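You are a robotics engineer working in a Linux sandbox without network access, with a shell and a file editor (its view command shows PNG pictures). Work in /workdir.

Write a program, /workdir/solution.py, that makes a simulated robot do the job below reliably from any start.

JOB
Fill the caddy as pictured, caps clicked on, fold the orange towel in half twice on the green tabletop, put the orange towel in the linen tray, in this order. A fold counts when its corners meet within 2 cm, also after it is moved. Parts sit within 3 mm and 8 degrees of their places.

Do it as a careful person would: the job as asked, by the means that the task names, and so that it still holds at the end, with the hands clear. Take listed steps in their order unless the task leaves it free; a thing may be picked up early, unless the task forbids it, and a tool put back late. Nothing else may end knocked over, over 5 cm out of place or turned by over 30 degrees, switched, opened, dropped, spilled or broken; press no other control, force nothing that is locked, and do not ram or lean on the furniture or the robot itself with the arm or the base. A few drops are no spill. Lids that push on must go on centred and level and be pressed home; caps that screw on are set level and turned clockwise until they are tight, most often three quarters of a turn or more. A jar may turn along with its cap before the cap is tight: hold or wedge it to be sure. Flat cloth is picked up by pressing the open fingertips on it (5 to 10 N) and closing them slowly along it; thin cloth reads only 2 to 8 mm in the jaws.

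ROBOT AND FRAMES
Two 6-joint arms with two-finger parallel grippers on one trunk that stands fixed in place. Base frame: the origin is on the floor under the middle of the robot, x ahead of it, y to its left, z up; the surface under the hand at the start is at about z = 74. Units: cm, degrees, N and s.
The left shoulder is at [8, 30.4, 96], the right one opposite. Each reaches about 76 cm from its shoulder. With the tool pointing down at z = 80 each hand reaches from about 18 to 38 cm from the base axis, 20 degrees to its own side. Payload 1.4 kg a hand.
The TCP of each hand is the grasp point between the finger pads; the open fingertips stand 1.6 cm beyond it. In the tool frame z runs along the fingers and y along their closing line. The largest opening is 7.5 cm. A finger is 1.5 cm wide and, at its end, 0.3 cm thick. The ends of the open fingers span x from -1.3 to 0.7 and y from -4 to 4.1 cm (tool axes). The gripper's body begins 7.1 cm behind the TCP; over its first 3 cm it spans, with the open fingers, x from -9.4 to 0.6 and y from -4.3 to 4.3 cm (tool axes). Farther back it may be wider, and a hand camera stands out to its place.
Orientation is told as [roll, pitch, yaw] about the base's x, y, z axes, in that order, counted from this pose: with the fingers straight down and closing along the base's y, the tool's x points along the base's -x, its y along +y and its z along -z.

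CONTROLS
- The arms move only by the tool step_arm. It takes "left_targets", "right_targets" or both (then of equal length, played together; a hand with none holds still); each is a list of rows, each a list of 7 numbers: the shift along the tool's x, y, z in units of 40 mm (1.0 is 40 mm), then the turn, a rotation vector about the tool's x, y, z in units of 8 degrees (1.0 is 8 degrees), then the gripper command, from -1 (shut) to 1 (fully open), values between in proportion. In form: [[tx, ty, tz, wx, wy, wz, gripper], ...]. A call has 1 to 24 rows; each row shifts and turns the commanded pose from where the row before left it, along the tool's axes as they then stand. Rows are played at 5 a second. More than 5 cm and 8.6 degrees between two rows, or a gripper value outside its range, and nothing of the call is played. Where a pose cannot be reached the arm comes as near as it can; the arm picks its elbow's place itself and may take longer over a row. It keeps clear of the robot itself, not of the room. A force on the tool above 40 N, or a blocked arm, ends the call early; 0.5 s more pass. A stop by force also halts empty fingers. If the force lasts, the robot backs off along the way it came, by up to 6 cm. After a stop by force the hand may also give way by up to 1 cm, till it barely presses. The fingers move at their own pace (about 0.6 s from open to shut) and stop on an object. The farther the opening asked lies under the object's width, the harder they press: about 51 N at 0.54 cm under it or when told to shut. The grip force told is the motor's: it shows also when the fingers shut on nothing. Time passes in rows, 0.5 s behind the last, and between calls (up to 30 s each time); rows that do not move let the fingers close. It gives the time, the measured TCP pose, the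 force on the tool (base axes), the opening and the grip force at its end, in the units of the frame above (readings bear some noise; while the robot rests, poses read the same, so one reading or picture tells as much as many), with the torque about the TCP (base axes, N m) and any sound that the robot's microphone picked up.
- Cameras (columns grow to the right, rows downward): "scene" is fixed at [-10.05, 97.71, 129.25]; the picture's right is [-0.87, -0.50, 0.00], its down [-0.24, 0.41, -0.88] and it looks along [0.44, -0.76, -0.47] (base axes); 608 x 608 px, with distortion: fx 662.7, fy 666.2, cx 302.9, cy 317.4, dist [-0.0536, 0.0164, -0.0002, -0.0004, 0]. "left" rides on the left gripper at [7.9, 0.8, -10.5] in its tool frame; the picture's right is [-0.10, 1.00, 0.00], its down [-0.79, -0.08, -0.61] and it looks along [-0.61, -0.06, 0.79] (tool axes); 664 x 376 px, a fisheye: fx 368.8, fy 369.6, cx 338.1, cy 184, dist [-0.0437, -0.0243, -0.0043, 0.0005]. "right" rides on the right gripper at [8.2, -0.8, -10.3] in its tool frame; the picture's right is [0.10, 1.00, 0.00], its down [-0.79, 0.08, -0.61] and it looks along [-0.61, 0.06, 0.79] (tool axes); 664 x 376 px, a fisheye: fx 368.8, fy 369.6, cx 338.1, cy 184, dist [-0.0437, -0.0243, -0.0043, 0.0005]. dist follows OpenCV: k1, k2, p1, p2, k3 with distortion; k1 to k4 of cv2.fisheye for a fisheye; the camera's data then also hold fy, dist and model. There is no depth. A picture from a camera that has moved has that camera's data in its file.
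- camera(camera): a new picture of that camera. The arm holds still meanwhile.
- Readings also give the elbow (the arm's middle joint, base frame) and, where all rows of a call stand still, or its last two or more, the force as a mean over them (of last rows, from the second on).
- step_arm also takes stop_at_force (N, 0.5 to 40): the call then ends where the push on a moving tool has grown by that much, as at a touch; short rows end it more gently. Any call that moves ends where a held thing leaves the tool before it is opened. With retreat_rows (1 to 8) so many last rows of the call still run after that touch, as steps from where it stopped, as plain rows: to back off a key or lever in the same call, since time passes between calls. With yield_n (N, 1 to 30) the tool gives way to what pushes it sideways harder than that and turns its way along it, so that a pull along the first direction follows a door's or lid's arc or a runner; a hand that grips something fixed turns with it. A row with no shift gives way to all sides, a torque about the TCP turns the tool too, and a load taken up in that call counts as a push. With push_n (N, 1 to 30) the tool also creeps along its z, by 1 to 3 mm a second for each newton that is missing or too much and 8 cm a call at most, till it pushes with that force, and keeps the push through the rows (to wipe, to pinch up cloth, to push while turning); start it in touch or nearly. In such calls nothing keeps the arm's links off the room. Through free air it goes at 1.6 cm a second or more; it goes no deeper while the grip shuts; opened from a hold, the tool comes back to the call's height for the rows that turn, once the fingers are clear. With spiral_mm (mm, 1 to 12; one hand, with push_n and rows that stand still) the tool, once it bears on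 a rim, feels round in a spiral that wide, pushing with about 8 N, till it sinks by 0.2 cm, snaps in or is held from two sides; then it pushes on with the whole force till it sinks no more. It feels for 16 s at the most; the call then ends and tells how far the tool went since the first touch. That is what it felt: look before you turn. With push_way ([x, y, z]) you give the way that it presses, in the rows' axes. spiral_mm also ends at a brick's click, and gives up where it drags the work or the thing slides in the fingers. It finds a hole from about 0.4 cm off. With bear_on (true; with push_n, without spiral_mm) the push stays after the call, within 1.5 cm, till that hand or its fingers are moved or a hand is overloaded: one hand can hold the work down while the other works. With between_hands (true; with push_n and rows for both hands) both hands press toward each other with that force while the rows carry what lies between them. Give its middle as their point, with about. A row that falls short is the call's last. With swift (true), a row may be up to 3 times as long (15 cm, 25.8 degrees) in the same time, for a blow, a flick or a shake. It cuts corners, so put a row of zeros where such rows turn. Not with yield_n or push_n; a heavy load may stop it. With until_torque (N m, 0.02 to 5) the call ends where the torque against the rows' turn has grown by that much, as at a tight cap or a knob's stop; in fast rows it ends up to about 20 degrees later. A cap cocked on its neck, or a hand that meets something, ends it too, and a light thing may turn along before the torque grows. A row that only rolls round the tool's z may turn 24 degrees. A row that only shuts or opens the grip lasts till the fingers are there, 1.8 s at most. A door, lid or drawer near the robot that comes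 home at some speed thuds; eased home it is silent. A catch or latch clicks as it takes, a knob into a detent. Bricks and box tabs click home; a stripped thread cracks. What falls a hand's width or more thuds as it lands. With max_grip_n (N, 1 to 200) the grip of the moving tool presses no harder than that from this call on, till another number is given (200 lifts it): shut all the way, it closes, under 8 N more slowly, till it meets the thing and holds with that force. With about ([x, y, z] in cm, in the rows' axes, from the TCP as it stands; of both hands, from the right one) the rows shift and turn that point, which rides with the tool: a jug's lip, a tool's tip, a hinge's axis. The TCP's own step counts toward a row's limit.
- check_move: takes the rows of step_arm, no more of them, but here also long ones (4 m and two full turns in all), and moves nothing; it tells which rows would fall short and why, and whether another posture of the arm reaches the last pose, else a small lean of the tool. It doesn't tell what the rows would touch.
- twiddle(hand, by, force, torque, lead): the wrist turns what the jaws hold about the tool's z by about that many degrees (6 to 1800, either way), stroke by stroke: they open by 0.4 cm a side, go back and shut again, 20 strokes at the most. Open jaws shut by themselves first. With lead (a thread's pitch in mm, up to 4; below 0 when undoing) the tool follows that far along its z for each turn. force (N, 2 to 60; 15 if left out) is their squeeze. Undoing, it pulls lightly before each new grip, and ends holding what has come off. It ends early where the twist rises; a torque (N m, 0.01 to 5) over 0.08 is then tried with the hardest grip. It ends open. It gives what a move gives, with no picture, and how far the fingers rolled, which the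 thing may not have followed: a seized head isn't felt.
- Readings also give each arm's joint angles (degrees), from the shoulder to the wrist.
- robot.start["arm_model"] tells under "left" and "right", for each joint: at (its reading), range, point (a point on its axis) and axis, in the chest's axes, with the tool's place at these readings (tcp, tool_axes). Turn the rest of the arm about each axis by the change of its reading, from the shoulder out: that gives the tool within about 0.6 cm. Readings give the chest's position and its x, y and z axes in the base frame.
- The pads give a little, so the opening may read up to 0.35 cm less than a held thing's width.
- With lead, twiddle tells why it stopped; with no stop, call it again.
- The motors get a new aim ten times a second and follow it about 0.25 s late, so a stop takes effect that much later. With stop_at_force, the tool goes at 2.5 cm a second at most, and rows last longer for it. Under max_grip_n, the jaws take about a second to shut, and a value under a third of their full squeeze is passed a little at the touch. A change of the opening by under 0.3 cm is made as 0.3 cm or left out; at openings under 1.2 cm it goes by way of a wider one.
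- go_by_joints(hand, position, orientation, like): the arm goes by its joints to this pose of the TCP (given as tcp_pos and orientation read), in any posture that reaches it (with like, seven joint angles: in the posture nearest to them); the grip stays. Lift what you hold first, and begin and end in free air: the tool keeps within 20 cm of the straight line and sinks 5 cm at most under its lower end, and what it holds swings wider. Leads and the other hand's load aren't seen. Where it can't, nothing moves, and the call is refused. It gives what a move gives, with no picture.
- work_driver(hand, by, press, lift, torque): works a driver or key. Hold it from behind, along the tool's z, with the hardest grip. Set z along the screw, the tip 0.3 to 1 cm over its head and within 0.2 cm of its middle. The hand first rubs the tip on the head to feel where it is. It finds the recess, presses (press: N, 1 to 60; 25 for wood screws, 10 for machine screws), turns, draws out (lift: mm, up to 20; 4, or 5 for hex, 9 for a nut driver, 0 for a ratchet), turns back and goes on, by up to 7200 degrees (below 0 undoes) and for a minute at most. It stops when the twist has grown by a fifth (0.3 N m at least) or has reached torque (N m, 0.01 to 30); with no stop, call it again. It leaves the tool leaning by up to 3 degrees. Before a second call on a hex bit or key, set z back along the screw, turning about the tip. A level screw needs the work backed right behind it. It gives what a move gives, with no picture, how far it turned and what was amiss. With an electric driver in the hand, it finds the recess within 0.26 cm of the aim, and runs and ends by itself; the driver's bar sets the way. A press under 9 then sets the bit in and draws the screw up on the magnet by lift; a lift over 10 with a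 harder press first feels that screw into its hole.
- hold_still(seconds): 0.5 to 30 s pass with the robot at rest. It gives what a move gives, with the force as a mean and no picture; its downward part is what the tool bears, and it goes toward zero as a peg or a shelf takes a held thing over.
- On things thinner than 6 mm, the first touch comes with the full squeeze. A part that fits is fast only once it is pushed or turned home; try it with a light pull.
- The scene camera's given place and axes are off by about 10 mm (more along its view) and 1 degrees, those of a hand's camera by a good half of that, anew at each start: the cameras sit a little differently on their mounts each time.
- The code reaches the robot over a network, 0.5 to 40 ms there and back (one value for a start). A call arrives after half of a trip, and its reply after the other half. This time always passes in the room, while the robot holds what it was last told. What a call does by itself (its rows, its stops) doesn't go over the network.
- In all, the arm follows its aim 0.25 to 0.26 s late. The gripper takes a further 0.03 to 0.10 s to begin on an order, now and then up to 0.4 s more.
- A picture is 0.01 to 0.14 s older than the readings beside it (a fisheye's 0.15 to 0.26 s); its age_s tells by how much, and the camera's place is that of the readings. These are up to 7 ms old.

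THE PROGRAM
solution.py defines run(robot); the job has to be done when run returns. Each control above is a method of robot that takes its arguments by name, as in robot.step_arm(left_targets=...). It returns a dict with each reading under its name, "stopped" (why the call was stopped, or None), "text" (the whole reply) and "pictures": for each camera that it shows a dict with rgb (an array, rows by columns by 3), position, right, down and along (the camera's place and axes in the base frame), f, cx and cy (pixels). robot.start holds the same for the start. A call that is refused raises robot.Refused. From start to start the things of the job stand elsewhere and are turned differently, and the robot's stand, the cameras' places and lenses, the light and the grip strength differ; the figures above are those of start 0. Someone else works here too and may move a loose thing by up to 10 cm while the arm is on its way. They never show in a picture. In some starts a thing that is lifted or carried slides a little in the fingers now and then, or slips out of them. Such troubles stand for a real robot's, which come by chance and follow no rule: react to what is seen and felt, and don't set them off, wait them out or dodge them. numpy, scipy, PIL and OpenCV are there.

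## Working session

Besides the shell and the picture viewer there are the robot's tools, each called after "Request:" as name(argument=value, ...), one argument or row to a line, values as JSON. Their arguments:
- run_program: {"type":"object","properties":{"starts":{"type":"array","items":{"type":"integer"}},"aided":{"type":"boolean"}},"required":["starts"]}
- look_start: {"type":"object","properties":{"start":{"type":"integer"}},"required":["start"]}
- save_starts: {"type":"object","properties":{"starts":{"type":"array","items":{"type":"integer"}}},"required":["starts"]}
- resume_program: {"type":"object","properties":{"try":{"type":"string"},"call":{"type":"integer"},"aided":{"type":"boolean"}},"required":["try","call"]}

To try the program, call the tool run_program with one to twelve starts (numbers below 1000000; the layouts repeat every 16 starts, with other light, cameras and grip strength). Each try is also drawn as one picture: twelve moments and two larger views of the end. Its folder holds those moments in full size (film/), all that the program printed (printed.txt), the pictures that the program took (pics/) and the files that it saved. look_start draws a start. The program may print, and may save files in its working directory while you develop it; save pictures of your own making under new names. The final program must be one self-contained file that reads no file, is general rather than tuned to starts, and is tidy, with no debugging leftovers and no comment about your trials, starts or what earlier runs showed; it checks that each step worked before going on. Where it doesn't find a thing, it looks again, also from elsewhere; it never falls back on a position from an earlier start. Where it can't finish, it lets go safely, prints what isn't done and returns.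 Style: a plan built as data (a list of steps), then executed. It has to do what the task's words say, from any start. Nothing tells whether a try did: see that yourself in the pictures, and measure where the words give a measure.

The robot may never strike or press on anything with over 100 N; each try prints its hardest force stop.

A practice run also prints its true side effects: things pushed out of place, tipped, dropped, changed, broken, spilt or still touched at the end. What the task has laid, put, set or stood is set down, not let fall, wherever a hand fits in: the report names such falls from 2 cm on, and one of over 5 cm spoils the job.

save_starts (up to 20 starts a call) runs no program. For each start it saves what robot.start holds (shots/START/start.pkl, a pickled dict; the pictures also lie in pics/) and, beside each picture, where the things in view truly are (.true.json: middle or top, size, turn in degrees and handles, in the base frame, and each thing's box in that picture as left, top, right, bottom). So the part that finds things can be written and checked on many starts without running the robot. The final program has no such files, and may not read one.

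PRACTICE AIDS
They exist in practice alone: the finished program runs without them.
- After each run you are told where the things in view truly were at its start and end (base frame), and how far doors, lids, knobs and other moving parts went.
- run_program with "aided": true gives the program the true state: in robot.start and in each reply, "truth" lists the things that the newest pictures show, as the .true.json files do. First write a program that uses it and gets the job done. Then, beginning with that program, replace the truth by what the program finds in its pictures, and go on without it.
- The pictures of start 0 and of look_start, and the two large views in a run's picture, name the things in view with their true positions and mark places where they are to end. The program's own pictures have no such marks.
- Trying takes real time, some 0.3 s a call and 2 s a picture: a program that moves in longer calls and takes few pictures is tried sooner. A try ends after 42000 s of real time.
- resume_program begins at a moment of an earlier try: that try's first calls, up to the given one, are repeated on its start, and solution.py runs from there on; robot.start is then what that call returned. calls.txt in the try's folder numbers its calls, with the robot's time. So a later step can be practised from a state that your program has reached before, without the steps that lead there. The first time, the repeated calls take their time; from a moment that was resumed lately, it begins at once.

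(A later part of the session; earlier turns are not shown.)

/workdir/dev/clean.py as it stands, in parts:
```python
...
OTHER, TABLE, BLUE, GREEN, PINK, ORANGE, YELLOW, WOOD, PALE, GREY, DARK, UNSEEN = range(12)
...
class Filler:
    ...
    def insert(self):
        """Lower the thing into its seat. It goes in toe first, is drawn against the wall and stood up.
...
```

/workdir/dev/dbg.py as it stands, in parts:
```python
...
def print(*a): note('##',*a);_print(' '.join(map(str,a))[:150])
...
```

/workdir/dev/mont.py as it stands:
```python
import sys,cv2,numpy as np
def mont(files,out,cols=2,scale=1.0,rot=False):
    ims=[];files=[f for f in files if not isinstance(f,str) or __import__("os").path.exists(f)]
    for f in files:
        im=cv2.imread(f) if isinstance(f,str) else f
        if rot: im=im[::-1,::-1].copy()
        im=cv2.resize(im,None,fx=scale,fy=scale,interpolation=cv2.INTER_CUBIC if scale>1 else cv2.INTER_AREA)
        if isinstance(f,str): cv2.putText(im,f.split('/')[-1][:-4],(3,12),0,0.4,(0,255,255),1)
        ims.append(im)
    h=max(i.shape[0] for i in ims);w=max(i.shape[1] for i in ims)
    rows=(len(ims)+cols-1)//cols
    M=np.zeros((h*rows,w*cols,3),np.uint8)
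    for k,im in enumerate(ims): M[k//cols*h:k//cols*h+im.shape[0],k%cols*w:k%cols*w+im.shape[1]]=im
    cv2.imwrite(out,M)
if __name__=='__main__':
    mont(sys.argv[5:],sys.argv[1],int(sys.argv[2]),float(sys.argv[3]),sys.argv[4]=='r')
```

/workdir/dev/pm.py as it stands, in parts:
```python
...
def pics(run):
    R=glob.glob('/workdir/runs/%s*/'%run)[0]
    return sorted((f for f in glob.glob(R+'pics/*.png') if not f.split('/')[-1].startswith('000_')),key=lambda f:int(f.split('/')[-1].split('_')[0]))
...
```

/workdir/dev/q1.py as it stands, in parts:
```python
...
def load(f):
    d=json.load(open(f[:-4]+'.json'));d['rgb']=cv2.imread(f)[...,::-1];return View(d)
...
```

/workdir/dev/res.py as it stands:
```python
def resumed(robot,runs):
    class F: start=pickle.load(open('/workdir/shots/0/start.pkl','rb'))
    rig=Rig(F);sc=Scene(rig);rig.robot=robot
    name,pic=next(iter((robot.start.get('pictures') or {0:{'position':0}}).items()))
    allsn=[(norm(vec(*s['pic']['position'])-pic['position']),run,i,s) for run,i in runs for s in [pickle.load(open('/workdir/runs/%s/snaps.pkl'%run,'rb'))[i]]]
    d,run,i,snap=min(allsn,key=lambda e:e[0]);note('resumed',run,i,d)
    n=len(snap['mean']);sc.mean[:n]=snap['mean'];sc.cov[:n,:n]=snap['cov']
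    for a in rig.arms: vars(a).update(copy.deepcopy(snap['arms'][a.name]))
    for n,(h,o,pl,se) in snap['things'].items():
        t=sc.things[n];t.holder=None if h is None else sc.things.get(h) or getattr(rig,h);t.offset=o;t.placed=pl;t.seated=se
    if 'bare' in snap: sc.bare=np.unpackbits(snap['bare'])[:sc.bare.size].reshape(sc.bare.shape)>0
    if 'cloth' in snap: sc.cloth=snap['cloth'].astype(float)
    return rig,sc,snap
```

Request:
run_program(
  starts=[149,150,151,152],
)

```text
start 149: the program ran to its end; ended at 598 s after 383 calls; force stops 0; side effects: none; picture: runs/108_start149/film.png
truly, at the start (base frame, cm): shampoo bottle middle [40.8, 48.7, 79.1], turned -102.0 degrees; shower gel bottle middle [39.7, 38.6, 79.1], turned -61.0 degrees; conditioner bottle middle [42.8, 18.5, 79.1], turned 176.0 degrees; tooth mug middle [32.6, 51.9, 77.5], turned 15.0 degrees; guest soap middle [33.6, 62.7, 75.1], turned -150.0 degrees; small nail brush middle [26.9, 22.4, 75.2], turned -50.0 degrees; shower coin middle [42.4, 28.9, 75.8], turned -113.0 degrees; blue bottle cap middle [49.3, 56.6, 75.0], turned 50.0 degrees; green bottle cap middle [35.4, 31.1, 75.0], turned 165.0 degrees; pink bottle cap middle [29.6, 39.9, 75.0], turned 172.0 degrees; orange towel middle [50.1, -6.4, 76.1], its own corners [[49.3, -0.8, 74.2], [58.5, -14.3, 74.3], [51.1, -19.2, 75.3], [43.6, 4.9, 74.3]], 26% lying open; green tabletop top [57.0, 4.0, 74.0], turned 90.0 degrees; kit basket top [39.9, -37.8, 74.4], turned -92.0 degrees; token holder middle [42.6, 28.8, 74.7], turned -113.0 degrees
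truly, at the end (base frame, cm): shampoo bottle middle [58.3, 48.7, 79.9], turned -98.0 degrees; shower gel bottle middle [58.3, 42.5, 79.9], turned -63.0 degrees; conditioner bottle middle [58.3, 36.4, 79.9], turned -171.0 degrees; tooth mug middle [52.0, 49.3, 78.3], turned 6.0 degrees; guest soap middle [51.8, 43.2, 75.9], turned -90.0 degrees; small nail brush middle [51.9, 36.5, 76.1], turned 90.0 degrees; shower coin middle [58.4, 31.9, 76.1], turned -90.0 degrees; blue bottle cap middle [58.3, 48.7, 84.9], turned 70.0 degrees; green bottle cap middle [58.3, 42.5, 84.9], turned 174.0 degrees; pink bottle cap middle [58.3, 36.4, 84.9], turned 133.0 degrees; orange towel middle [50.1, -6.4, 76.1], its own corners [[49.3, -0.8, 74.2], [58.5, -14.3, 74.3], [51.1, -19.2, 75.3], [43.6, 4.9, 74.3]], 26% lying open; green tabletop top [57.0, 4.0, 74.0], turned 90.0 degrees; kit basket top [39.9, -37.8, 74.4], turned -92.0 degrees; linen tray middle [39.9, -37.8, 76.2], turned -92.0 degrees; token holder middle [42.6, 28.8, 74.7], turned -113.0 degrees; shower caddy middle [55.0, 41.5, 75.7], turned -90.0 degrees
blue cap: it does not go in
soap: it does not show where it was
brush: it has been moved
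find the towel: the towel does not show
find the towel: the towel does not show
Not done: find the towel; slide the tray aside; stand the coin holder aside; spread the towel; fold the towel once; fold the towel again; see that its corners meet; put the towel in the tray; see that it lies folded

start 150: the program ran to its end; ended at 1187 s after 651 calls; force stops 0; side effects: none; picture: runs/108_start150/film.png
truly, at the start (base frame, cm): shampoo bottle middle [24.6, 28.2, 79.1], turned 1.0 degrees; shower gel bottle middle [28.5, -0.4, 79.1], turned 148.0 degrees; conditioner bottle middle [34.4, 21.5, 79.1], turned 110.0 degrees; tooth mug middle [45.8, 37.9, 77.5], turned -63.0 degrees; guest soap middle [29.7, 37.9, 75.1], turned -67.0 degrees; small nail brush middle [25.7, 15.6, 75.2], turned -87.0 degrees; shower coin middle [27.2, 6.6, 75.8], turned -86.0 degrees; blue bottle cap middle [36.5, 13.9, 75.0], turned 55.0 degrees; green bottle cap middle [35.9, 33.3, 75.0], turned 33.0 degrees; pink bottle cap middle [44.9, 0.4, 75.0], turned 131.0 degrees; orange towel middle [48.7, -17.5, 76.1], its own corners [[46.1, -12.3, 74.2], [58.8, -22.5, 74.3], [53.4, -29.6, 75.1], [37.9, -8.0, 74.3]], 25% lying open; green tabletop top [52.0, -16.0, 74.0], turned 90.0 degrees; kit basket top [41.6, -56.8, 74.4], turned -77.0 degrees; token holder middle [27.4, 6.6, 74.7], turned -86.0 degrees; shower caddy middle [50.0, 21.5, 75.7], turned -90.0 degrees; leaflet middle [70.0, 10.8, 87.3], turned -97.0 degrees
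truly, at the end (base frame, cm): shampoo bottle middle [53.3, 28.7, 79.9], turned -32.0 degrees; shower gel bottle middle [53.2, 22.5, 79.9], turned 176.0 degrees; conditioner bottle middle [53.3, 16.3, 79.9], turned 121.0 degrees; tooth mug middle [47.0, 29.3, 78.3], turned -70.0 degrees; guest soap middle [46.8, 23.1, 75.9], turned 90.0 degrees; small nail brush middle [46.8, 16.4, 76.1], turned 91.0 degrees; shower coin middle [53.4, 11.8, 76.1], turned -90.0 degrees; blue bottle cap middle [53.3, 28.7, 84.9], turned 75.0 degrees; green bottle cap middle [53.2, 22.5, 84.9], turned 23.0 degrees; pink bottle cap middle [53.3, 16.3, 84.9], turned 141.0 degrees; orange towel middle [40.3, -57.2, 75.6], its own corners [[26.9, -53.6, 74.7], [27.8, -53.4, 76.3], [26.6, -54.3, 76.1], [26.8, -54.4, 75.5]], 26% lying open; green tabletop top [52.0, -16.0, 74.0], turned 90.0 degrees; kit basket top [40.7, -56.6, 74.4], turned -78.0 degrees; linen tray middle [40.7, -56.6, 76.2], turned -78.0 degrees; shower caddy middle [50.0, 21.5, 75.7], turned -90.0 degrees; token holder middle [27.5, 7.1, 74.7], turned -86.0 degrees
mug: it has been moved
mug: it has been moved
All done.

start 151: the program ran to its end; ended at 959 s after 537 calls; force stops 0; side effects: none; picture: runs/108_start151/film.png
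truly, at the start (base frame, cm): shampoo bottle middle [31.9, 37.2, 79.1], turned 161.0 degrees; shower gel bottle middle [33.5, 44.5, 79.1], turned -62.0 degrees; conditioner bottle middle [42.3, 34.4, 79.1], turned -65.0 degrees; tooth mug middle [36.8, 25.3, 77.5], turned 148.0 degrees; guest soap middle [44.3, 19.5, 75.1], turned 107.0 degrees; small nail brush middle [47.6, 43.1, 75.2], turned -40.0 degrees; shower coin middle [50.4, 5.7, 75.8], turned -66.0 degrees; blue bottle cap middle [35.0, 15.4, 75.0], turned -60.0 degrees; green bottle cap middle [50.1, 35.2, 75.0], turned 43.0 degrees; pink bottle cap middle [52.5, -0.1, 75.0], turned -100.0 degrees; orange towel middle [54.8, -13.9, 76.1], its own corners [[54.0, -8.1, 74.2], [62.9, -21.8, 74.3], [55.5, -26.9, 75.0], [47.4, -3.0, 74.3]], 25% lying open; green tabletop top [62.0, -11.0, 74.0], turned 90.0 degrees; kit basket top [47.6, -45.5, 74.4], turned -89.0 degrees; token holder middle [50.6, 5.8, 74.7], turned -66.0 degrees; linen tray middle [47.6, -45.5, 76.2], turned -89.0 degrees
truly, at the end (base frame, cm): shampoo bottle middle [63.0, 33.7, 79.9], turned 132.0 degrees; shower gel bottle middle [63.1, 27.6, 79.9], turned -79.0 degrees; conditioner bottle middle [63.2, 21.3, 79.9], turned -64.0 degrees; tooth mug middle [56.8, 34.3, 78.3], turned 158.0 degrees; guest soap middle [56.7, 28.2, 75.9], turned 90.0 degrees; small nail brush middle [56.8, 21.4, 76.1], turned -89.0 degrees; shower coin middle [63.1, 16.8, 76.1], turned -90.0 degrees; blue bottle cap middle [63.0, 33.7, 84.9], turned -40.0 degrees; green bottle cap middle [63.1, 27.6, 84.9], turned 44.0 degrees; pink bottle cap middle [63.2, 21.3, 84.9], turned 1.0 degrees; orange towel middle [46.2, -45.7, 75.6], its own corners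 [[34.7, -38.2, 74.7], [34.4, -39.9, 76.8], [33.8, -39.4, 76.4], [33.9, -39.0, 75.9]], 27% lying open; green tabletop top [62.0, -11.0, 74.0], turned 90.0 degrees; kit basket top [46.5, -45.7, 74.4], turned -90.0 degrees; linen tray middle [46.5, -45.7, 76.2], turned -90.0 degrees; shower caddy middle [59.9, 26.5, 75.7], turned -89.0 degrees
All done.

start 152: the program ran to its end; ended at 2686 s after 1449 calls; force stops 0; side effects: none; picture: runs/108_start152/film.png
truly, at the start (base frame, cm): shampoo bottle middle [34.7, 7.2, 79.1], turned 124.0 degrees; shower gel bottle middle [23.1, 17.8, 79.1], turned 126.0 degrees; conditioner bottle middle [34.0, 28.7, 79.1], turned 167.0 degrees; tooth mug middle [28.6, 47.0, 77.5], turned 149.0 degrees; guest soap middle [29.9, 36.2, 75.1], turned -139.0 degrees; small nail brush middle [41.4, 33.9, 75.2], turned 108.0 degrees; shower coin middle [43.0, 13.2, 75.8], turned -114.0 degrees; blue bottle cap middle [43.4, 49.7, 75.0], turned 146.0 degrees; green bottle cap middle [37.0, 50.9, 75.0], turned -157.0 degrees; pink bottle cap middle [32.0, 15.8, 75.0], turned 144.0 degrees; orange towel middle [51.4, -10.7, 76.1], its own corners [[48.0, -6.0, 74.2], [62.2, -13.9, 74.3], [58.1, -21.9, 75.0], [38.0, -2.1, 74.3]], 25% lying open; green tabletop top [57.0, -6.0, 74.0], turned 90.0 degrees; kit basket top [49.3, -39.5, 74.4], turned -96.0 degrees; token holder middle [43.2, 13.1, 74.7], turned -114.0 degrees; shower caddy middle [55.0, 31.5, 75.7], turned -90.0 degrees
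truly, at the end (base frame, cm): shampoo bottle middle [58.2, 38.8, 79.9], turned 152.0 degrees; shower gel bottle middle [58.2, 32.6, 79.9], turned 146.0 degrees; conditioner bottle middle [58.3, 26.3, 79.9], turned 171.0 degrees; tooth mug middle [51.9, 39.3, 78.3], turned 128.0 degrees; guest soap middle [51.8, 33.3, 75.9], turned -90.0 degrees; small nail brush middle [51.8, 26.5, 76.1], turned 90.0 degrees; shower coin middle [58.3, 21.9, 76.1], turned -89.0 degrees; blue bottle cap middle [58.2, 38.8, 84.9], turned 116.0 degrees; green bottle cap middle [58.2, 32.6, 84.9], turned -178.0 degrees; pink bottle cap middle [58.3, 26.3, 84.9], turned 174.0 degrees; orange towel middle [48.1, -39.3, 75.6], its own corners [[37.2, -31.1, 75.5], [37.1, -30.2, 76.1], [38.7, -29.8, 76.4], [37.7, -30.9, 74.9]], 27% lying open; green tabletop top [57.0, -6.0, 74.0], turned 90.0 degrees; kit basket top [48.8, -39.8, 74.4], turned -97.0 degrees; linen tray middle [48.8, -39.8, 76.2], turned -97.0 degrees; shower caddy middle [54.9, 31.5, 75.7], turned -90.0 degrees; token holder middle [42.9, 13.6, 74.7], turned -114.0 degrees
fold the towel once: the towel's edges do not meet
spread the towel: the towel will not spread
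coin holder: stopped in row 14 (left hand): the held thing left the tool; the commanded pose is now the measured one
coin holder: it has been moved
All done.
```

```bash
cd /workdir; ls -la --time-style=full-iso runs/108_start*/printed.txt runs/108_start*/film.png; uptime; ps aux --sort=-%cpu | head -5; grep -n "towel does not show" -B32 -A6 src/80_towel.py; ls runs/108_start149/pics/*.png | tail -12; cat src/90_plan.py
```

```text
-rw-r--r-- 1 agent agent 1289072 1970-01-01 00:00:00.000000000 +0000 runs/108_start149/film.png
-rw-r--r-- 1 agent agent     385 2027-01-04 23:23:38.189445640 +0000 runs/108_start149/printed.txt
-rw-r--r-- 1 agent agent 1276724 1970-01-01 00:00:00.000000000 +0000 runs/108_start150/film.png
-rw-r--r-- 1 agent agent      56 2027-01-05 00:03:41.793048357 +0000 runs/108_start150/printed.txt
-rw-r--r-- 1 agent agent 1232987 1970-01-01 00:00:00.000000000 +0000 runs/108_start151/film.png
-rw-r--r-- 1 agent agent      10 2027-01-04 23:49:11.241201764 +0000 runs/108_start151/printed.txt
-rw-r--r-- 1 agent agent 1291413 1970-01-01 00:00:00.000000000 +0000 runs/108_start152/film.png
-rw-r--r-- 1 agent agent     253 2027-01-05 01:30:18.370643550 +0000 runs/108_start152/printed.txt
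 01:33:38 up 1 day,  4:39,  0 users,  load average: 0.00, 0.01, 0.00
USER       PID %CPU %MEM    VSZ   RSS TTY      STAT START   TIME COMMAND
root         1  0.3  0.3  66768 14360 ?        S<Ll Jan03   6:36 /process_api --firecracker-init --addr 0.0.0.0:2024 --max-ws-buffer-size 32768 --block-local-connections --log-vsock-port 5002 --control-vsock-port 5001 --listen-vsock-port 2024 --tcp-readiness-only --auth-required
root     14161  0.1  0.0      0     0 ?        I    01:23   0:00 [kdamond.0]
root     14112  0.0  0.0      0     0 ?        I    Jan04   0:00 [kworker/0:0-mm_percpu_wq]
runs/108_start149/pics/393_right.png
runs/108_start149/pics/395_right.png
runs/108_start149/pics/401_left.png
runs/108_start149/pics/403_left.png
runs/108_start149/pics/405_left.png
runs/108_start149/pics/407_left.png
runs/108_start149/pics/411_right.png
runs/108_start149/pics/413_right.png
runs/108_start149/pics/415_right.png
runs/108_start149/pics/418_right.png
runs/108_start149/pics/420_right.png
runs/108_start149/pics/422_right.png
# ---------------------------------------------------------------- the plan

# A step: its name, how it is done, how the hands are made safe when it fails, how often it may fail,
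# the step that it builds on, and the step to go back to when the earlier work has come undone.
Step = namedtuple("Step", "name action recover tries needs restart", defaults=(2, None, None))

# After so many seconds no step is tried more than twice.
PATIENCE = 6000


def plan(rig):
    scene = Scene(rig)
    filler, folder = Filler(rig, scene), Folder(rig, scene)
    return [
        Step("look over the table", filler.begin, filler.recover),
        *(Step(f"seat the {seat.thing}", functools.partial(filler.fill, seat), filler.recover) for seat in SEATS),
        Step("find the towel", folder.survey, folder.recover),
        Step("slide the tray aside", folder.make_room, folder.recover, 2, "find the towel"),
        Step("stand the coin holder aside", lambda: filler.make_room(folder.needed()), filler.recover, 2, "find the towel"),
        Step("spread the towel", folder.spread, folder.recover, 20, "find the towel"),
        Step("fold the towel once", folder.fold_lengthwise, folder.recover, 8, "spread the towel", "spread the towel"),
        Step("fold the towel again", folder.fold_across, folder.recover, 8, "fold the towel once", "spread the towel"),
        Step("see that its corners meet", folder.check_on_table, folder.recover, 8, "fold the towel again", "spread the towel"),
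        Step("put the towel in the tray", folder.put_in_tray, folder.recover, 6, "fold the towel again", "slide the tray aside"),
        Step("see that it lies folded", folder.check_in_tray, folder.recover, 6, "put the towel in the tray", "slide the tray aside"),
        Step("put the tray back", folder.put_back, folder.recover),
        Step("put the coin holder back", filler.put_back, filler.recover),
        Step("take the hands away", filler.finish, filler.recover),
    ]


def attempt(name, action):
    """Do something, and return what went wrong, if anything did."""
    try:
        action()
    except Exception as trouble:
        print(f"{name}: {trouble}")
        note(" < ".join(f"{f.name}:{f.lineno}" for f in __import__("traceback").extract_tb(trouble.__traceback__)[::-1]))
        return trouble
    return None


def execute(steps, rig):
    """Work through the steps. Returns the names of those that are not done."""
    names = [step.name for step in steps]
    done, failures, index = {None}, dict.fromkeys(names, 0), 0
    while index < len(steps):
        step, index = steps[index], index + 1
        if step.needs not in done:
            continue
        note("STEP", step.name)
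        trouble = attempt(step.name, step.action)
        if trouble is None:
            done.add(step.name)
            continue
        attempt("let go", step.recover)
        failures[step.name] += 1
        back = names.index(step.restart if isinstance(trouble, Undone) else step.name)
        done -= set(names[back:])
        if failures[step.name] < (step.tries if rig.time < PATIENCE else 2):
            index = back
    return [name for name in names if name not in done]


def run(robot):
    rig = Rig(robot)
    left_over = execute(plan(rig), rig)
    print("Not done: " + "; ".join(left_over) if left_over else "All done.")
```

```bash
cd /workdir && cat src/70_cloth.py; cat dev/pm.py
```

```text
# ---------------------------------------------------------------- the towel in pictures

CLOTH = 0.5
PACE = 0.15

# A corner of the towel's outline: its point, the ways of its two edges (the cloth lies anticlockwise from
# the first), how far it is from being a sharp meeting of straight edges, and how far from it other cloth lies on top.
Corner = namedtuple("Corner", "point edges flaw clear")


def inward(corner):
    return unit(corner.edges[0] + corner.edges[1])


def line_through(points):
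    """The middle, direction and scatter of points that lie along a line."""
    middle = points.mean(axis=0)
    _, spread, axes = np.linalg.svd(points - middle, full_matrices=False)
    return middle, axes[0] * np.sign(axes[0] @ (points[-1] - points[0])), spread[1] / math.sqrt(len(points))


def meeting(a, along_a, b, along_b):
    return a + along_a * cross(b - a, along_b)[2] / (cross(along_a, along_b)[2] or 1e-9)


class Silhouette:
    """The towel's outline in a picture, laid on the table: evenly spaced points, anticlockwise from above."""

    def __init__(self, view, thick=CLOTH):
        self.view = view
        core = cv2.morphologyEx((view.labels == ORANGE).astype(np.uint8), cv2.MORPH_OPEN, np.ones((5, 5), np.uint8))
        rim = (cv2.dilate(core, np.ones((11, 11), np.uint8)) > 0) & (view.ruddy > 0.27) & (view.labels != UNSEEN)
        self.mask, self.loops = np.zeros(core.shape, np.uint8), []
        for contour in cv2.findContours(rim.astype(np.uint8), cv2.RETR_EXTERNAL, cv2.CHAIN_APPROX_NONE)[0]:
            if cv2.contourArea(contour) > 250:
                self.trace(contour, thick)

    def trace(self, contour, thick):
        view, pixels = self.view, contour[:, 0].astype(float)
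        smooth = ndimage.gaussian_filter1d(pixels, 2.0, axis=0, mode="wrap")
        normals = unit(np.roll(smooth, -1, axis=0) - np.roll(smooth, 1, axis=0))[:, ::-1] * (-1, 1)
        pixels = ndimage.gaussian_filter1d(pixels, 0.8, axis=0, mode="wrap") + 0.3 * normals
        foot = view.on_level(pixels, TABLE_Z)
        if np.median(foot[:, 0]) > 85 or np.median(np.abs(foot[:, 1])) > 75:
            return
        cv2.fillPoly(self.mask, [contour], 1)
        beyond = np.array([view.labels_at(pixels + reach * normals) for reach in (3, 6, 9)])
        free = (beyond != UNSEEN).all(axis=0) & view.showing(1 << TABLE | 1 << DARK, beyond).any(axis=0)
        ground = view.on_level(smooth, TABLE_Z)
        out = cross(np.roll(ground, -1, axis=0) - np.roll(ground, 1, axis=0), UP[None])
        turned_away = np.einsum("ij,ij->i", out, foot - view.eye) > 0
        points = view.on_level(pixels, TABLE_Z + thick * ndimage.uniform_filter1d(turned_away * 1.0, 3, mode="wrap"))
        points[:, 2] = TABLE_Z
        run = np.r_[0, np.cumsum(np.minimum(np.linalg.norm(np.diff(points, axis=0), axis=1), 3.0))]
        even = np.arange(0, run[-1], PACE)
        self.loops.append((np.column_stack([np.interp(even, run, axis) for axis in points.T]), np.interp(even, run, free) > 0.99))

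    def border(self):
        """The points at which the towel meets the bare table."""
        return np.vstack([np.zeros((0, 3))] + [points[free] for points, free in self.loops])

    def covers(self, points):
        """For points on the table: 1 where the towel shows, 0 where something else does, nan where nothing does."""
        pixels = self.view.project(points)
        shown = self.view.sample(self.mask, pixels.reshape(1, -1, 2)).reshape(pixels.shape[:-1])
        return np.where(self.view.labels_at(pixels) == UNSEEN, np.nan, shown)

    def seams(self):
        """The points at which an edge of the cloth lies on other cloth. It shows as a thin dark line."""
        light = np.log(cv2.GaussianBlur(self.view.rgb[..., :2].sum(axis=2), (0, 0), 1.0) + 8)
        dark = cv2.morphologyEx(light, cv2.MORPH_BLACKHAT, cv2.getStructuringElement(cv2.MORPH_ELLIPSE, (11, 11))) > 0.07
        inner = cv2.erode(self.mask * (self.view.labels == ORANGE), np.ones((9, 9), np.uint8))
        lines, _ = ndimage.label(dark * inner)
        rows, columns = np.nonzero((lines > 0) & (np.bincount(lines.ravel())[lines] > 40))
        points, border = self.view.on_level(np.c_[columns, rows][::4], TABLE_Z + CLOTH), self.border()
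        return points[cdist(points, border).min(axis=1, initial=99) > 1.2]

    def corners(self, reach=3.0):
        """Where two straight edges meet at about a right angle."""
        found, far, seams = [], round(reach / PACE), self.seams()
        for points, free in self.loops:
            if len(points) < 4 * far:
                continue
            ahead, behind = (unit(np.roll(points, -k, axis=0) - points) for k in (far // 2, -far // 2))
            bend = np.degrees(np.arctan2(cross(ahead, behind)[:, 2], np.einsum("ij,ij->i", ahead, behind))) % 360
            for i in np.flatnonzero((bend == ndimage.minimum_filter1d(bend, far, mode="wrap")) & (bend < 135)):
                sides = [np.arange(i + 3 * way, i + far * way, way) % len(points) for way in (1, -1)]
                sides = [side[:np.argmin(np.r_[free[side], False])] for side in sides]
                if min(map(len, sides)) > 0.45 * far and free[i]:
                    (a, first, rough_a), (b, second, rough_b) = (line_through(points[side]) for side in sides)
                    point, angle = meeting(a, first, b, second), (bearing(second) - bearing(first)) % 360
                    blunt = np.linalg.norm(points[np.arange(i - 4, i + 5) % len(points)] - point, axis=1).min()
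                    flaw = blunt + 4 * (rough_a + rough_b) + abs(angle - 90) / 60
                    found.append(Corner(point, np.array([first, second]), flaw, cdist([point], seams).min(initial=99)))
        return found

    def corner_near(self, point, within, flaw, fits=lambda corner: True):
        """The plainest corner near a point, or None."""
        corners = self.corners()
        note("corners", self.view.arm.name, point[:2], [(c.point[:2].round(1).tolist(), round(float(c.flaw), 2), round(bearing(inward(c))), round(c.clear)) for c in corners if c.flaw < 1.5 and norm(c.point - level(point)) < within + 4])
        corners = [c for c in corners if c.flaw < flaw and norm(c.point - level(point)) < within and fits(c)]
        return min(corners, key=lambda c: c.flaw + 0.3 * norm(c.point - level(point)) / within, default=None)


def largest(mask):
    parts, _ = ndimage.label(mask)
    return parts == 1 + np.argmax(np.bincount(parts.ravel(), minlength=2)[1:])


class Stack:
    """The corners of the folded towel, seen from straight above. The guess at their place has x and y pointing out of the cloth."""

    GRID = np.arange(-9, 5, 0.08)
    X, Y = np.meshgrid(GRID, GRID)

    def __init__(self, view, guess):
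        pixels = view.project(apply(guess, np.stack([self.X, self.Y, 0 * self.X], axis=-1)))
        self.seen = ndimage.binary_erosion(view.labels_at(pixels) != UNSEEN, iterations=4, border_value=1)
        self.cloth = largest(ndimage.binary_opening(self.seen & (view.sample(view.ruddy, pixels) > 0.4), iterations=2))
        self.light = np.log(view.sample(view.rgb, pixels) + 40)

    def slope(self, axis, smooth, colours=3):
        order = np.eye(3, dtype=int)[axis]
        slopes = ndimage.gaussian_filter(self.light[..., :colours], np.where(order, 1.5, (smooth, smooth, 0)), order)
        return np.linalg.norm(slopes, axis=2)

    def edges(self, slope, axis, least):
        clear = slope > max(least, 4 * np.median(slope[self.cloth]))
        return self.seen & clear & (slope == ndimage.maximum_filter1d(slope, 9, axis))

    def top_corner(self):
        """Where the innermost edges meet, or None."""
        grid, x, y = self.GRID, self.X, self.Y
        ends, sides = np.where(self.cloth, y, -99).max(axis=0), np.where(self.cloth, x, -99).max(axis=1)
        if min(ends.max(), sides.max()) < -3.5:
            return None
        side = np.median(sides[np.abs(grid - ends.max() + 3) < 1])
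        columns = np.abs(grid - side + 1.3) < 0.7
        if not columns.any():
            return None
        end = np.median(ends[columns])
        end = np.median(np.where(self.edges(self.slope(0, 3), 0, 0.016) & (y > end - 4), y, end).min(axis=0)[columns])
        sides = np.where(self.edges(self.slope(1, 3), 1, 0.03) & (x > side - 3), x, side).min(axis=1)
        return np.median(sides[np.abs(grid - end + 0.8) < 0.4]), end

    def lower_corners(self, side, end):
        """Where the side edges end that come out from under the top layer."""
        slope = self.slope(1, 1.2, 2)
        edges = self.edges(slope, 1, 0.012) & (slope > 0.8 * self.slope(0, 1.2, 2)) & np.roll(self.cloth, 3, axis=1)
        numbers, count = ndimage.label(edges & (self.Y > end - 0.5) & (self.X > side - 5), np.ones((3, 3)))
        lines = (numbers == number + 1 for number in range(count))
        return [(self.X[line][-1], self.Y[line][-1] + 0.1) for line in lines if slope[line].sum() > 0.25 or line.sum() > 6]

    def gap(self):
        """How far apart the corners lie. Unless one shows under the top one, the gap is endless."""
        top = self.top_corner()
        corners = np.array([top, *self.lower_corners(*top)] if top else [(0, 0)])
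        gap = cdist(corners, corners).max()
        return gap if gap > 0.4 else math.inf


class Footprint:
    """The part of the table that the towel covers, as far as several pictures agree on it."""

    GRID = lattice((10, 85), (-70, 35), (TABLE_Z + 0.3,) * 2, 0.5).reshape(211, 151, 3)

    def __init__(self, silhouettes):
        votes = np.array([silhouette.covers(self.GRID) for silhouette in silhouettes])
        self.mask = largest(ndimage.binary_opening((votes == 1).any(axis=0) & ~(votes == 0).any(axis=0)))
        self.points = self.GRID[self.mask] * (1, 1, 0) + TABLE_Z * UP
        self.area = 0.25 * len(self.points)
        if self.area < 60:
            raise Trouble("the towel does not show")
        self.middle = self.points.mean(axis=0)

    def ends(self):
        """The two points that lie farthest apart."""
        hull = self.points[ConvexHull(self.points[:, :2]).vertices]
        return hull[list(np.unravel_index(cdist(hull, hull).argmax(), (len(hull),) * 2))]

    def rectangle(self):
        """The smallest rectangle around it: its middle, the way and the lengths of its sides, and how well it is filled."""
        corners = np.pad(cv2.boxPoints(cv2.minAreaRect(self.points[:, :2].astype(np.float32))), ((0, 0), (0, 1))).astype(float)
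        long, short = sorted((corners[1] - corners[0], corners[2] - corners[1]), key=norm, reverse=True)
        size = norm(long) + 0.3, norm(short) + 0.3
        return level(corners.mean(axis=0)), unit(long), size, self.area / (size[0] * size[1])

    def ends_towards(self, way):
        """Points of the outline, a few centimetres apart, from the one that lies farthest some way."""
        rim, ends = self.GRID[self.mask & ~ndimage.binary_erosion(self.mask)], []
        for point in rim[np.argsort(-rim @ way)]:
            if (point - self.middle) @ way > 0 and all(norm(point - end) > 2.5 for end in ends):
                ends.append(level(point))
        return ends

    def outward(self, point):
        """The way out of the towel at a point of its outline."""
        return unit(level(point) - self.points[np.linalg.norm(self.points - level(point), axis=1) < 7].mean(axis=0))
"""pm.py RUN COLS SCALE i j-k ... : montage of a run's own pictures (by running number, upright)"""
import sys,glob,json,cv2;sys.path.insert(0,'/workdir/dev')
from mont import mont
def pics(run):
    R=glob.glob('/workdir/runs/%s*/'%run)[0]
    return sorted((f for f in glob.glob(R+'pics/*.png') if not f.split('/')[-1].startswith('000_')),key=lambda f:int(f.split('/')[-1].split('_')[0]))
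if __name__=='__main__':
    F=pics(sys.argv[1]);ims=[]
    for k in sys.argv[4:]:
        a=list(map(int,k.split('-')))
        for i in range(a[0],a[min(1,len(a)-1)]+1,a[2] if len(a)>2 else 1):
            if i>=len(F): continue
            im=cv2.imread(F[i]);im=im if 'scene' in F[i] else im[::-1,::-1].copy()
            if 'scene' in F[i]: im=cv2.resize(im[130:400,70:547],(664,376))
            cv2.putText(im,'%d %s'%(i,F[i].split('_')[-1][0]),(3,22),0,0.8,(0,255,255),2);ims.append(im)
    mont(ims,'/workdir/v/m.png',int(sys.argv[2]),float(sys.argv[3]));print(len(F))
```

```bash
cd /workdir && N=$(python3 -c "
import sys;sys.path.insert(0,'dev')
from pm import pics;print(len(pics('108_start149')))"); python3 dev/pm.py 108_start149 4 0.65 $((N-14))-$((N-1)); cat src/78_bench.py; sed -n 1,140p src/80_towel.py
```

```text
130
# ---------------------------------------------------------------- room for the towel

# A patch: the corners of what the cloth covers, and the places that the left hand and the right hand come to.
Patch = namedtuple("Patch", "corners left right")
SPREADING = Patch([(-5, 25), (-5, -25), (17, -22), (19, 22)], [(-11, 24), (15, 22)], [(-11, -24), (15, -22)])
FOLDING = Patch([(0, 25), (0, -25), (17, -25), (17, 25)], [(-3, 23), (17, 23)], [(-3, -23), (17, -23), (9, 18)])


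def covered(patch):
    """Points all over a patch."""
    a, b, c, d = np.pad(patch.corners, ((0, 0), (0, 1)))
    return np.linspace(np.linspace(a, b, 17), np.linspace(d, c, 17), 7).reshape(-1, 3)


def find_bench(rig, room, patch):
    """The place on the table at which a patch has most room, within easy reach of the hands."""
    places, found = lattice((20, 58), (-32, 16), (TABLE_Z, TABLE_Z), 1.0)[:, None], []
    for yaw in range(-30, 41, 5):
        R = turn_z(yaw)
        gaps = room(places + covered(patch) @ R.T)
        cost = np.exp(-gaps / 2).max(axis=1) + np.exp(-gaps / 2).mean(axis=1) + abs(yaw) / 150
        for arm, stances in zip(rig.arms, (patch.left, patch.right)):
            points = places + np.pad(stances, ((0, 0), (0, 1))) @ R.T
            x, y, _ = np.moveaxis(points - arm.kin.points[0], -1, 0)
            out, twist = np.hypot(x, y), arm.side * (np.degrees(np.arctan2(y, x)) - yaw)
            cost += (np.maximum(out - 44, 0) ** 2 / 400 + np.maximum(19 - out, 0) ** 2 / 30
                     + np.maximum(23 - points[..., 0], 0) ** 2 / 20 + np.maximum(twist - 18, 0) ** 2 / 500).sum(axis=1)
        found.append((cost.min(), on_table(*places[cost.argmin(), 0, :2], yaw)))
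    return min(found, key=lambda entry: entry[0])[1]


def find_lane(arm, room):
    """The two ends of the longest clear way along which a hand can draw the towel over the table towards its own side."""
    found, steps = [], np.arange(0, 55, 2.0)
    for ahead, way in itertools.product(range(22, 37, 2), range(30, 101, 4)):
        points = vec(ahead, arm.side * (ahead - 44) / 2, TABLE_Z) + np.outer(steps, heading(arm.side * way))
        out = np.linalg.norm((points - arm.kin.points[0])[:, :2], axis=1)
        for count in range(18, len(steps)):
            lack = np.interp(steps[:count + 1] / steps[count], (0, 0.25, 0.55, 1), (4, 9, 9, 4)) - room(points[:count + 1])
            awkward = max(0, out[count] - 52, 22 - out[:count + 1].min())
            found.append((steps[count] - 4 * max(0, lack.max()) - 0.1 * lack.max() - 3 * awkward, points[[0, count]]))
    return max(found, key=lambda entry: entry[0])[1]


def out_of_the_way(scene, thing, needed):
    """Places for a small thing that keep clear of some points, the nearest first."""
    spots = lattice((29, 50), (14, 62), (TABLE_Z, TABLE_Z), 3.0)
    spots = spots[(cdist(spots, needed).min(axis=1) > 10) & (scene.room(thing)(spots) > 6)]
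    spots = spots[np.argsort(np.linalg.norm(spots - thing.pose()[:3, 3], axis=1))]
    return [on_table(*spot[:2], thing.spot[2]) for spot in spots[:8]]
# ---------------------------------------------------------------- folding the towel

LENGTH, BREADTH, MEETING = 49.5, 30.0, 1.8
TRAY_WALL = 10.35

# How far inside the edge a corner and a folded end are pinched, and how far they reach beyond the fingers when let go.
CORNER_DEPTH, CORNER_INSET, CORNER_FLAP = 3.8, 1.5, 3.8
END_DEPTH, END_FLAP = 5.5, 5.35
TIP_DEPTHS, SPINE_DEPTHS = (3.6, 4.5, 6.0), (4.8, 4.2, 5.5)

# The widths between which the jaws hold a whole loop of one layer, and the flap of one that has slipped or is held back.
FULL_LOOP, SHORT_FLAP = (0.35, 0.58), 2.7

# Jaws that stand wider than this on the folded towel hold a pleat, which would pull out and shift the layers.
FOUR_LAYERS = 1.08

# The second fold pushes the inner layer out at the end that is moved. The first fold lays it back by about half of that,
# and a little askew, since the cloth then springs round.
ALLOWANCE, SKEW = 1.9, 0.3

# The hands' ways, as distances and heights: along a lane, over the folding bench, and from the tray's middle.
TRAILING = [(0.3, 38), (0, 59), (0, 54), (0.35, 45), (0.65, 31), (1, 9)]
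DOWN_AND_BACK = [(17, 26.8), (7, 22.8), (-1, 16.5), (-3, 12.5), (1, 10), (6, 7)]
INTO_TRAY = [(-16.5, 7.5), (-8.5, 9), (-1.5, 11), (3.5, 12), (7.5, 9), (10.5, 6), (13.2, 3)]
OUT_OF_TRAY = [(4, -10, 48), (2, 18, 42), (5, 16, 24), (8, 10, 4)]

OVERVIEW = {"left": [(30, 22, 98, 0, -70), (42, 8, 96, -10, 0), (25, 2, 96, 0, -20), (22, 24, 98, 5, 0)],
            "right": [(32, -8, 96, -5, 50), (38, -2, 93, -12, 30), (28, -30, 100, 5, -20), (32, -45, 95, 10, 0),
                      (24, -18, 98, 5, 20), (44, -24, 97, -15, 0), (30, -50, 100, 0, -35), (27, -42, 100, 8, 0)]}

# An end of the folded towel: its frame (a quarter of the towel's breadth from the crease, with x pointing out of the cloth),
# its breadth, and how far inside its corner the edge of an upper layer lies.
End = namedtuple("End", "frame breadth step")

# The long edge of the lower half: its corner on each hand's side, and how far the cloth there bulges over the middle line.
Edge = namedtuple("Edge", "corners bulges")


class Folder:
    """Spreads the towel with both hands, folds it twice and lays it in the tray."""

    def __init__(self, rig, scene):
        self.rig, self.scene, self.hands = rig, scene, Hands(rig, scene)
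        self.arms = self.left, self.right = rig.arms
        self.spreading = self.folding = self.lanes = self.middle = self.tray_was = None
        self.span, self.taken = 0.0, {arm: None for arm in self.arms}
        self.fresh_starts = self.poor_folds = 0

    # ---- looking

    def survey(self):
        """Find the tray, the towel and the room to work in."""
        scene, seen = self.scene, []
        for arm in self.arms:
            for count, place in enumerate(OVERVIEW[arm.name]):
                if (count < 6 or not scene.tray.found) and arm.reaches(station(*place)):
                    self.rig.travel(arm, station(*place), 93.0, WIDEST)
                    view = scene.look(arm)
                    seen.append(Silhouette(view))
                    scene.update(view.copy())
            self.hands.stand_by(arm)
        self.middle = Footprint(seen).middle
        self.find_benches()

    def find_benches(self):
        scene, room = self.scene, self.scene.room(self.scene.things["coin holder"])
        self.spreading, self.folding = (find_bench(self.rig, room, patch) for patch in (SPREADING, FOLDING))
        self.lanes = {arm.name: find_lane(arm, room) for arm in self.arms}
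        note("benches", [(T[:2, 3], round(bearing(T[:3, 0])), round(room(apply(T, covered(p))).min(), 1)) for T, p in ((self.spreading, SPREADING), (self.folding, FOLDING))], self.middle, scene.tray.spot)

    def needed(self):
        """Points of the table that the towel will pass over."""
        heap = self.middle + 9 * np.array([heading(way) for way in range(0, 360, 30)])
        lanes = [np.linspace(*lane, 15) for lane in self.lanes.values()]
        return np.vstack([heap, *lanes, apply(self.spreading, covered(SPREADING)), apply(self.folding, covered(FOLDING))])

    def look(self, arm):
        return Silhouette(self.scene.look(arm))

    def view(self, arm, point, yaw, height=CRUISE):
        self.rig.travel(arm, vantage(self.scene, arm, level(point), height, 0, yaw), min(height, CRUISE), WIDEST)
        return self.look(arm)

    def footprint(self):
        """Look at the towel from several sides."""
        seen = []
        for arm, yaws in ((self.right, (10, 75)), (self.left, (-65,))):
            self.hands.stand_by(self.hands.other(arm))
            for yaw in yaws:
                seen.append(self.view(arm, self.middle, yaw, 94.0))
                self.middle = Footprint(seen).middle
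        return Footprint(seen)

    def find_folded(self, length):
        """The frame of the folded towel, with x towards its open side. It has to be a rectangle of some length."""
        self.hands.stand_by(self.left)
        seen = []
        for yaw in (0, 35, -25):
            seen.append(self.view(self.right, self.middle - 3 * heading(yaw), yaw, 89 + length / 5))
            middle, along, size, filled = Footprint(seen).rectangle()
            note("rectangle", middle, along, size, filled)
            self.middle = middle
            if abs(size[0] - length - 0.5) < 3.5 and abs(size[1] - BREADTH / 2 - 1.5) < 3.5 and filled > 0.8:
                return on_table(*middle[:2], wrap(bearing(along) + 90, 180))
        raise Undone("the towel does not lie folded")

    # ---- holding

    def corner_pinch(self, arm, corner, edge):
        """The pinch that takes a corner over its first or second edge."""
        along = corner.edges[edge]
        into = (1 - 2 * edge) * cross(UP, along)
        point = corner.point + CORNER_DEPTH * into + CORNER_INSET * along
        return self.hands.plan(arm, point, -into, CORNER_DEPTH + 1.2, [bearing(along)] if edge == (arm is self.right) else None, 0)

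    def take_corner(self, arm, corner):
        """Pinch up a corner after a close look, if possible over the edge that runs towards the other hand."""
        best = int(arm is self.right)
        for edge in (best, 1 - best):
            pinch = self.corner_pinch(arm, corner, edge)
            if pinch is not None:
                self.hands.hover(arm, pinch, 2.5)
                corner = self.look(arm).corner_near(corner.point, 2.0, 0.9) or corner
                self.taken[arm] = corner if edge == best else None
                if self.hands.pinch(arm, self.corner_pinch(arm, corner, edge) or pinch):
                    return True
        return False

    def take_tip(self, arm, tip, out):
        """Pinch up as little as will hold of a part of the towel that sticks out some way. Returns whether the hand has it."""
        self.taken[arm] = None
        for depth in TIP_DEPTHS:
            pinch = self.hands.plan(arm, tip - depth * out, out, depth + 1.2, pitch=-5)
            if pinch is None:
                break
            self.hands.hover(arm, pinch, 4.0)
            border = self.look(arm).border()
            border = border[np.linalg.norm(border - tip, axis=1) < 5]
            if len(border) == 0:
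                raise Trouble("the towel has been moved")
```

View /workdir/v/m.png

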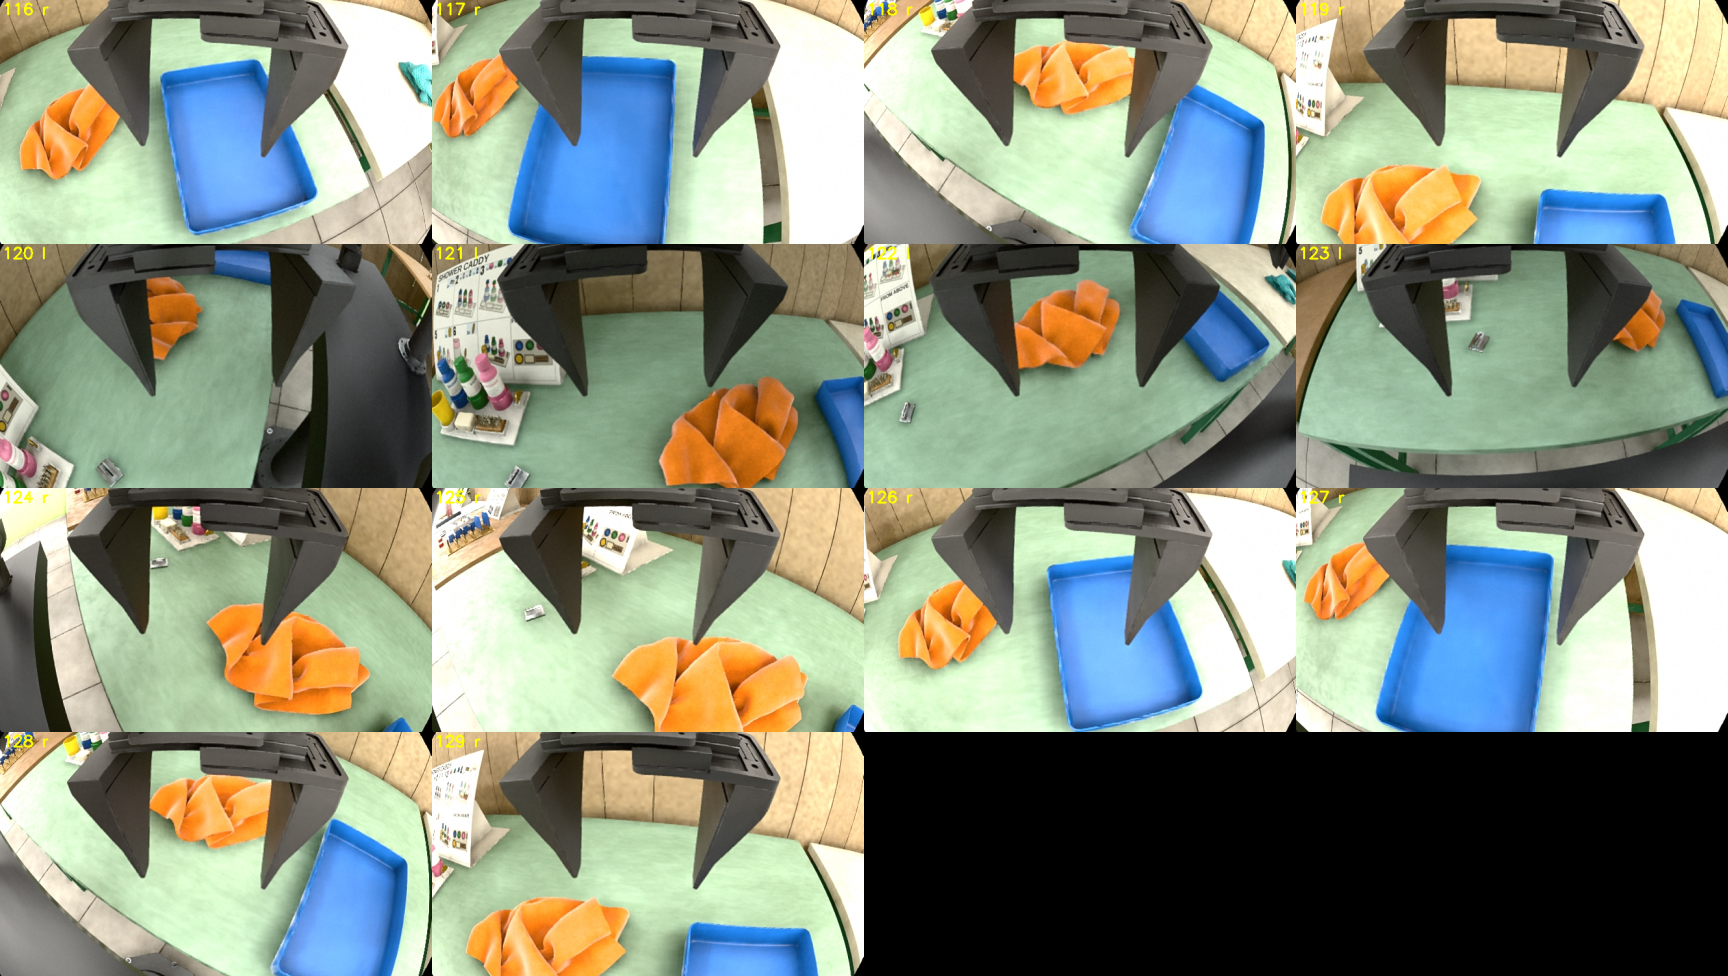

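```bash
cd /workdir && cat > dev/q10.py <<'P'
import sys,json;sys.path.insert(0,'/workdir/dev')
from ov import *
from pm import pics
from q1 import load
def usual(v):
    level=np.log(cv2.GaussianBlur(v.rgb,(0,0),0.7)+8);red,blue,bright=level[...,0]-level[...,1],level[...,2]-level[...,1],level.max(2)
    t=(red<-0.07)&(red>-0.45)&(blue<-0.03)&(blue>-0.45)&(bright>4.2);return [float(np.median(c[t])) for c in (red,blue,bright)] if t.sum()>4000 else None
if __name__=='__main__':
    F=pics('108_start149')
    for i in (122,124,125,126,129):
        v=load(F[i]);m=ndimage.binary_erosion((v.ruddy>0.27)&(v.rgb[...,0]>120)&(v.rgb[...,2]<0.7*v.rgb[...,1]),iterations=3)
        print(i,np.round(usual(v),2),m.sum(),'orange share %.2f'%(v.labels[m]==ORANGE).mean(),'ruddy',np.percentile(v.ruddy[m],(2,10,50,90)))
        g=v.rgb[m];print('   ',[tuple(np.median(g[(g[:,1]>=a)&(g[:,1]<a+20)],0).astype(int).tolist()) for a in range(60,220,20) if ((g[:,1]>=a)&(g[:,1]<a+20)).sum()>20])
    rows={}
    for d in sorted(glob.glob('/workdir/runs/*_start*')):
        if int(d.split('/')[-1][:3])<86: continue
        P=pics(d.split('/')[-1]+'/')if 0 else sorted(glob.glob(d+'/pics/*.png'))
        for cam in ('left','right'):
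            Q=[f for f in P if cam in f]
            if len(Q)>8 and (d.split('start')[1],cam) not in rows:
                U=[]
                for f in Q[::len(Q)//5][:5]:
                    class V: rgb=cv2.imread(f)[...,::-1].astype(np.float32)
                    u=usual(V);U+=[u] if u else []
                if U: rows[d.split('start')[1],cam]=(np.median(U,0),d.split('/')[-1])
    R=sorted(rows.items(),key=lambda e:-e[1][0][2]);print(len(R))
    for k,(u,d) in R[:10]+R[len(R)//2:][:2]+R[-3:]: print(k,u,round(math.exp(u[2])-8),d)
P
python3 dev/q10.py; grep -n "ruddy\|ORANGE" src/*.py | cut -c1-170
```

```text
122 [-0.19 -0.18  5.25] 13644 orange share 1.00 ruddy [0.66 0.71 0.78 0.81]
    [(153, 77, 8), (179, 93, 13), (210, 111, 22), (235, 130, 36), (250, 144, 69), (255, 163, 109)]
124 [-0.15 -0.21  5.34] 26651 orange share 0.65 ruddy [0.31 0.48 0.61 0.8 ]
    [(157, 74, 4), (193, 93, 9), (221, 112, 16), (251, 131, 27), (254, 150, 43), (255, 168, 56), (255, 182, 96), (255, 208, 25)]
125 [-0.14 -0.21  5.49] 29787 orange share 0.33 ruddy [0.36 0.42 0.49 0.76]
    [(159, 71, 2), (196, 94, 10), (223, 110, 16), (253, 131, 24), (255, 151, 34), (255, 173, 59), (255, 185, 79), (255, 203, 123)]
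126 [-0.14 -0.2   5.52] 12319 orange share 0.41 ruddy [0.3  0.32 0.51 0.8 ]
    [(160, 72, 5), (188, 89, 10), (212, 111, 25), (245, 130, 32), (254, 149, 40), (255, 172, 55), (255, 184, 80), (255, 206, 124)]
129 [-0.14 -0.21  5.46] 20879 orange share 0.35 ruddy [0.34 0.4  0.5  0.77]
    [(162, 75, 9), (188, 91, 14), (207, 112, 39), (253, 131, 28), (255, 150, 38), (255, 171, 58), (255, 189, 90), (255, 204, 128)]
152
('149', 'right') [-0.14 -0.21  5.5 ] 237 108_start149
('126', 'right') [-0.12 -0.23  5.26] 185 096_start126
('72', 'right') [-0.15 -0.17  5.26] 184 088_start72
('127', 'right') [-0.15 -0.19  5.2 ] 174 099_start127
('92', 'left') [-0.16 -0.24  5.2 ] 173 090_start92
('121', 'right') [-0.15 -0.21  5.2 ] 173 099_start121
('101', 'right') [-0.15 -0.15  5.19] 171 094_start101
('115', 'right') [-0.19 -0.15  5.19] 171 096_start115
('74', 'right') [-0.17 -0.28  5.18] 170 087_start74
('112', 'right') [-0.15 -0.18  5.18] 170 095_start112
('78', 'right') [-0.11 -0.27  4.99] 139 089_start78
('119', 'right') [-0.18 -0.18  4.99] 139 096_start119
('114', 'left') [-0.12 -0.23  4.76] 109 095_start114
('120', 'right') [-0.13 -0.21  4.69] 101 096_start120
('130', 'left') [-0.16 -0.21  4.68] 99 099_start130
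src/30_vision.py:3:OTHER, TABLE, BLUE, GREEN, PINK, ORANGE, YELLOW, WOOD, PALE, GREY, DARK, UNSEEN = range(12)
src/30_vision.py:38:        labels[(red > 0.56 - 0.15 * shade) & (blue < 0.08)] = ORANGE
src/30_vision.py:42:        self.creamy, self.ruddy = bright - 3 * blue, red
src/35_things.py:53:BRUSH = [block(BRISTLES, 1.15, []), block((2.4, 6.4, 1.2), 0, METAL + (ORANGE,), rounding=0.3)]
src/35_things.py:54:ROUGH_BRUSH = [block((2.3, 6.2, 2.4), 0, METAL + (ORANGE,), rounding=0.3), block((1, 1, 0.5), 0.3, (WOOD, YELLOW))]
src/40_scene.py:42:        plain = steep & view.showing(1 << TABLE | lying << ORANGE, shown)
src/40_scene.py:44:        self.cloth += 0.4 * plain * ((shown == ORANGE) - self.cloth)
src/40_scene.py:272:            shape[1] = shape[1].painted(WOOD, YELLOW, ORANGE, OTHER)
src/40_scene.py:313:        wood = view.showing(1 << WOOD | 1 << YELLOW | 1 << ORANGE) & view.cover(brush.shape[1:], dish, 25)
src/70_cloth.py:31:        core = cv2.morphologyEx((view.labels == ORANGE).astype(np.uint8), cv2.MORPH_OPEN, np.ones((5, 5), np.uint8))
src/70_cloth.py:32:        rim = (cv2.dilate(core, np.ones((11, 11), np.uint8)) > 0) & (view.ruddy > 0.27) & (view.labels != UNSEEN)
src/70_cloth.py:72:        inner = cv2.erode(self.mask * (self.view.labels == ORANGE), np.ones((9, 9), np.uint8))
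src/70_cloth.py:119:        self.cloth = largest(ndimage.binary_opening(self.seen & (view.sample(view.ruddy, pixels) > 0.4), iterations=2))
src/80_towel.py:536:        self.scene.tray.colours |= 1 << ORANGE
```

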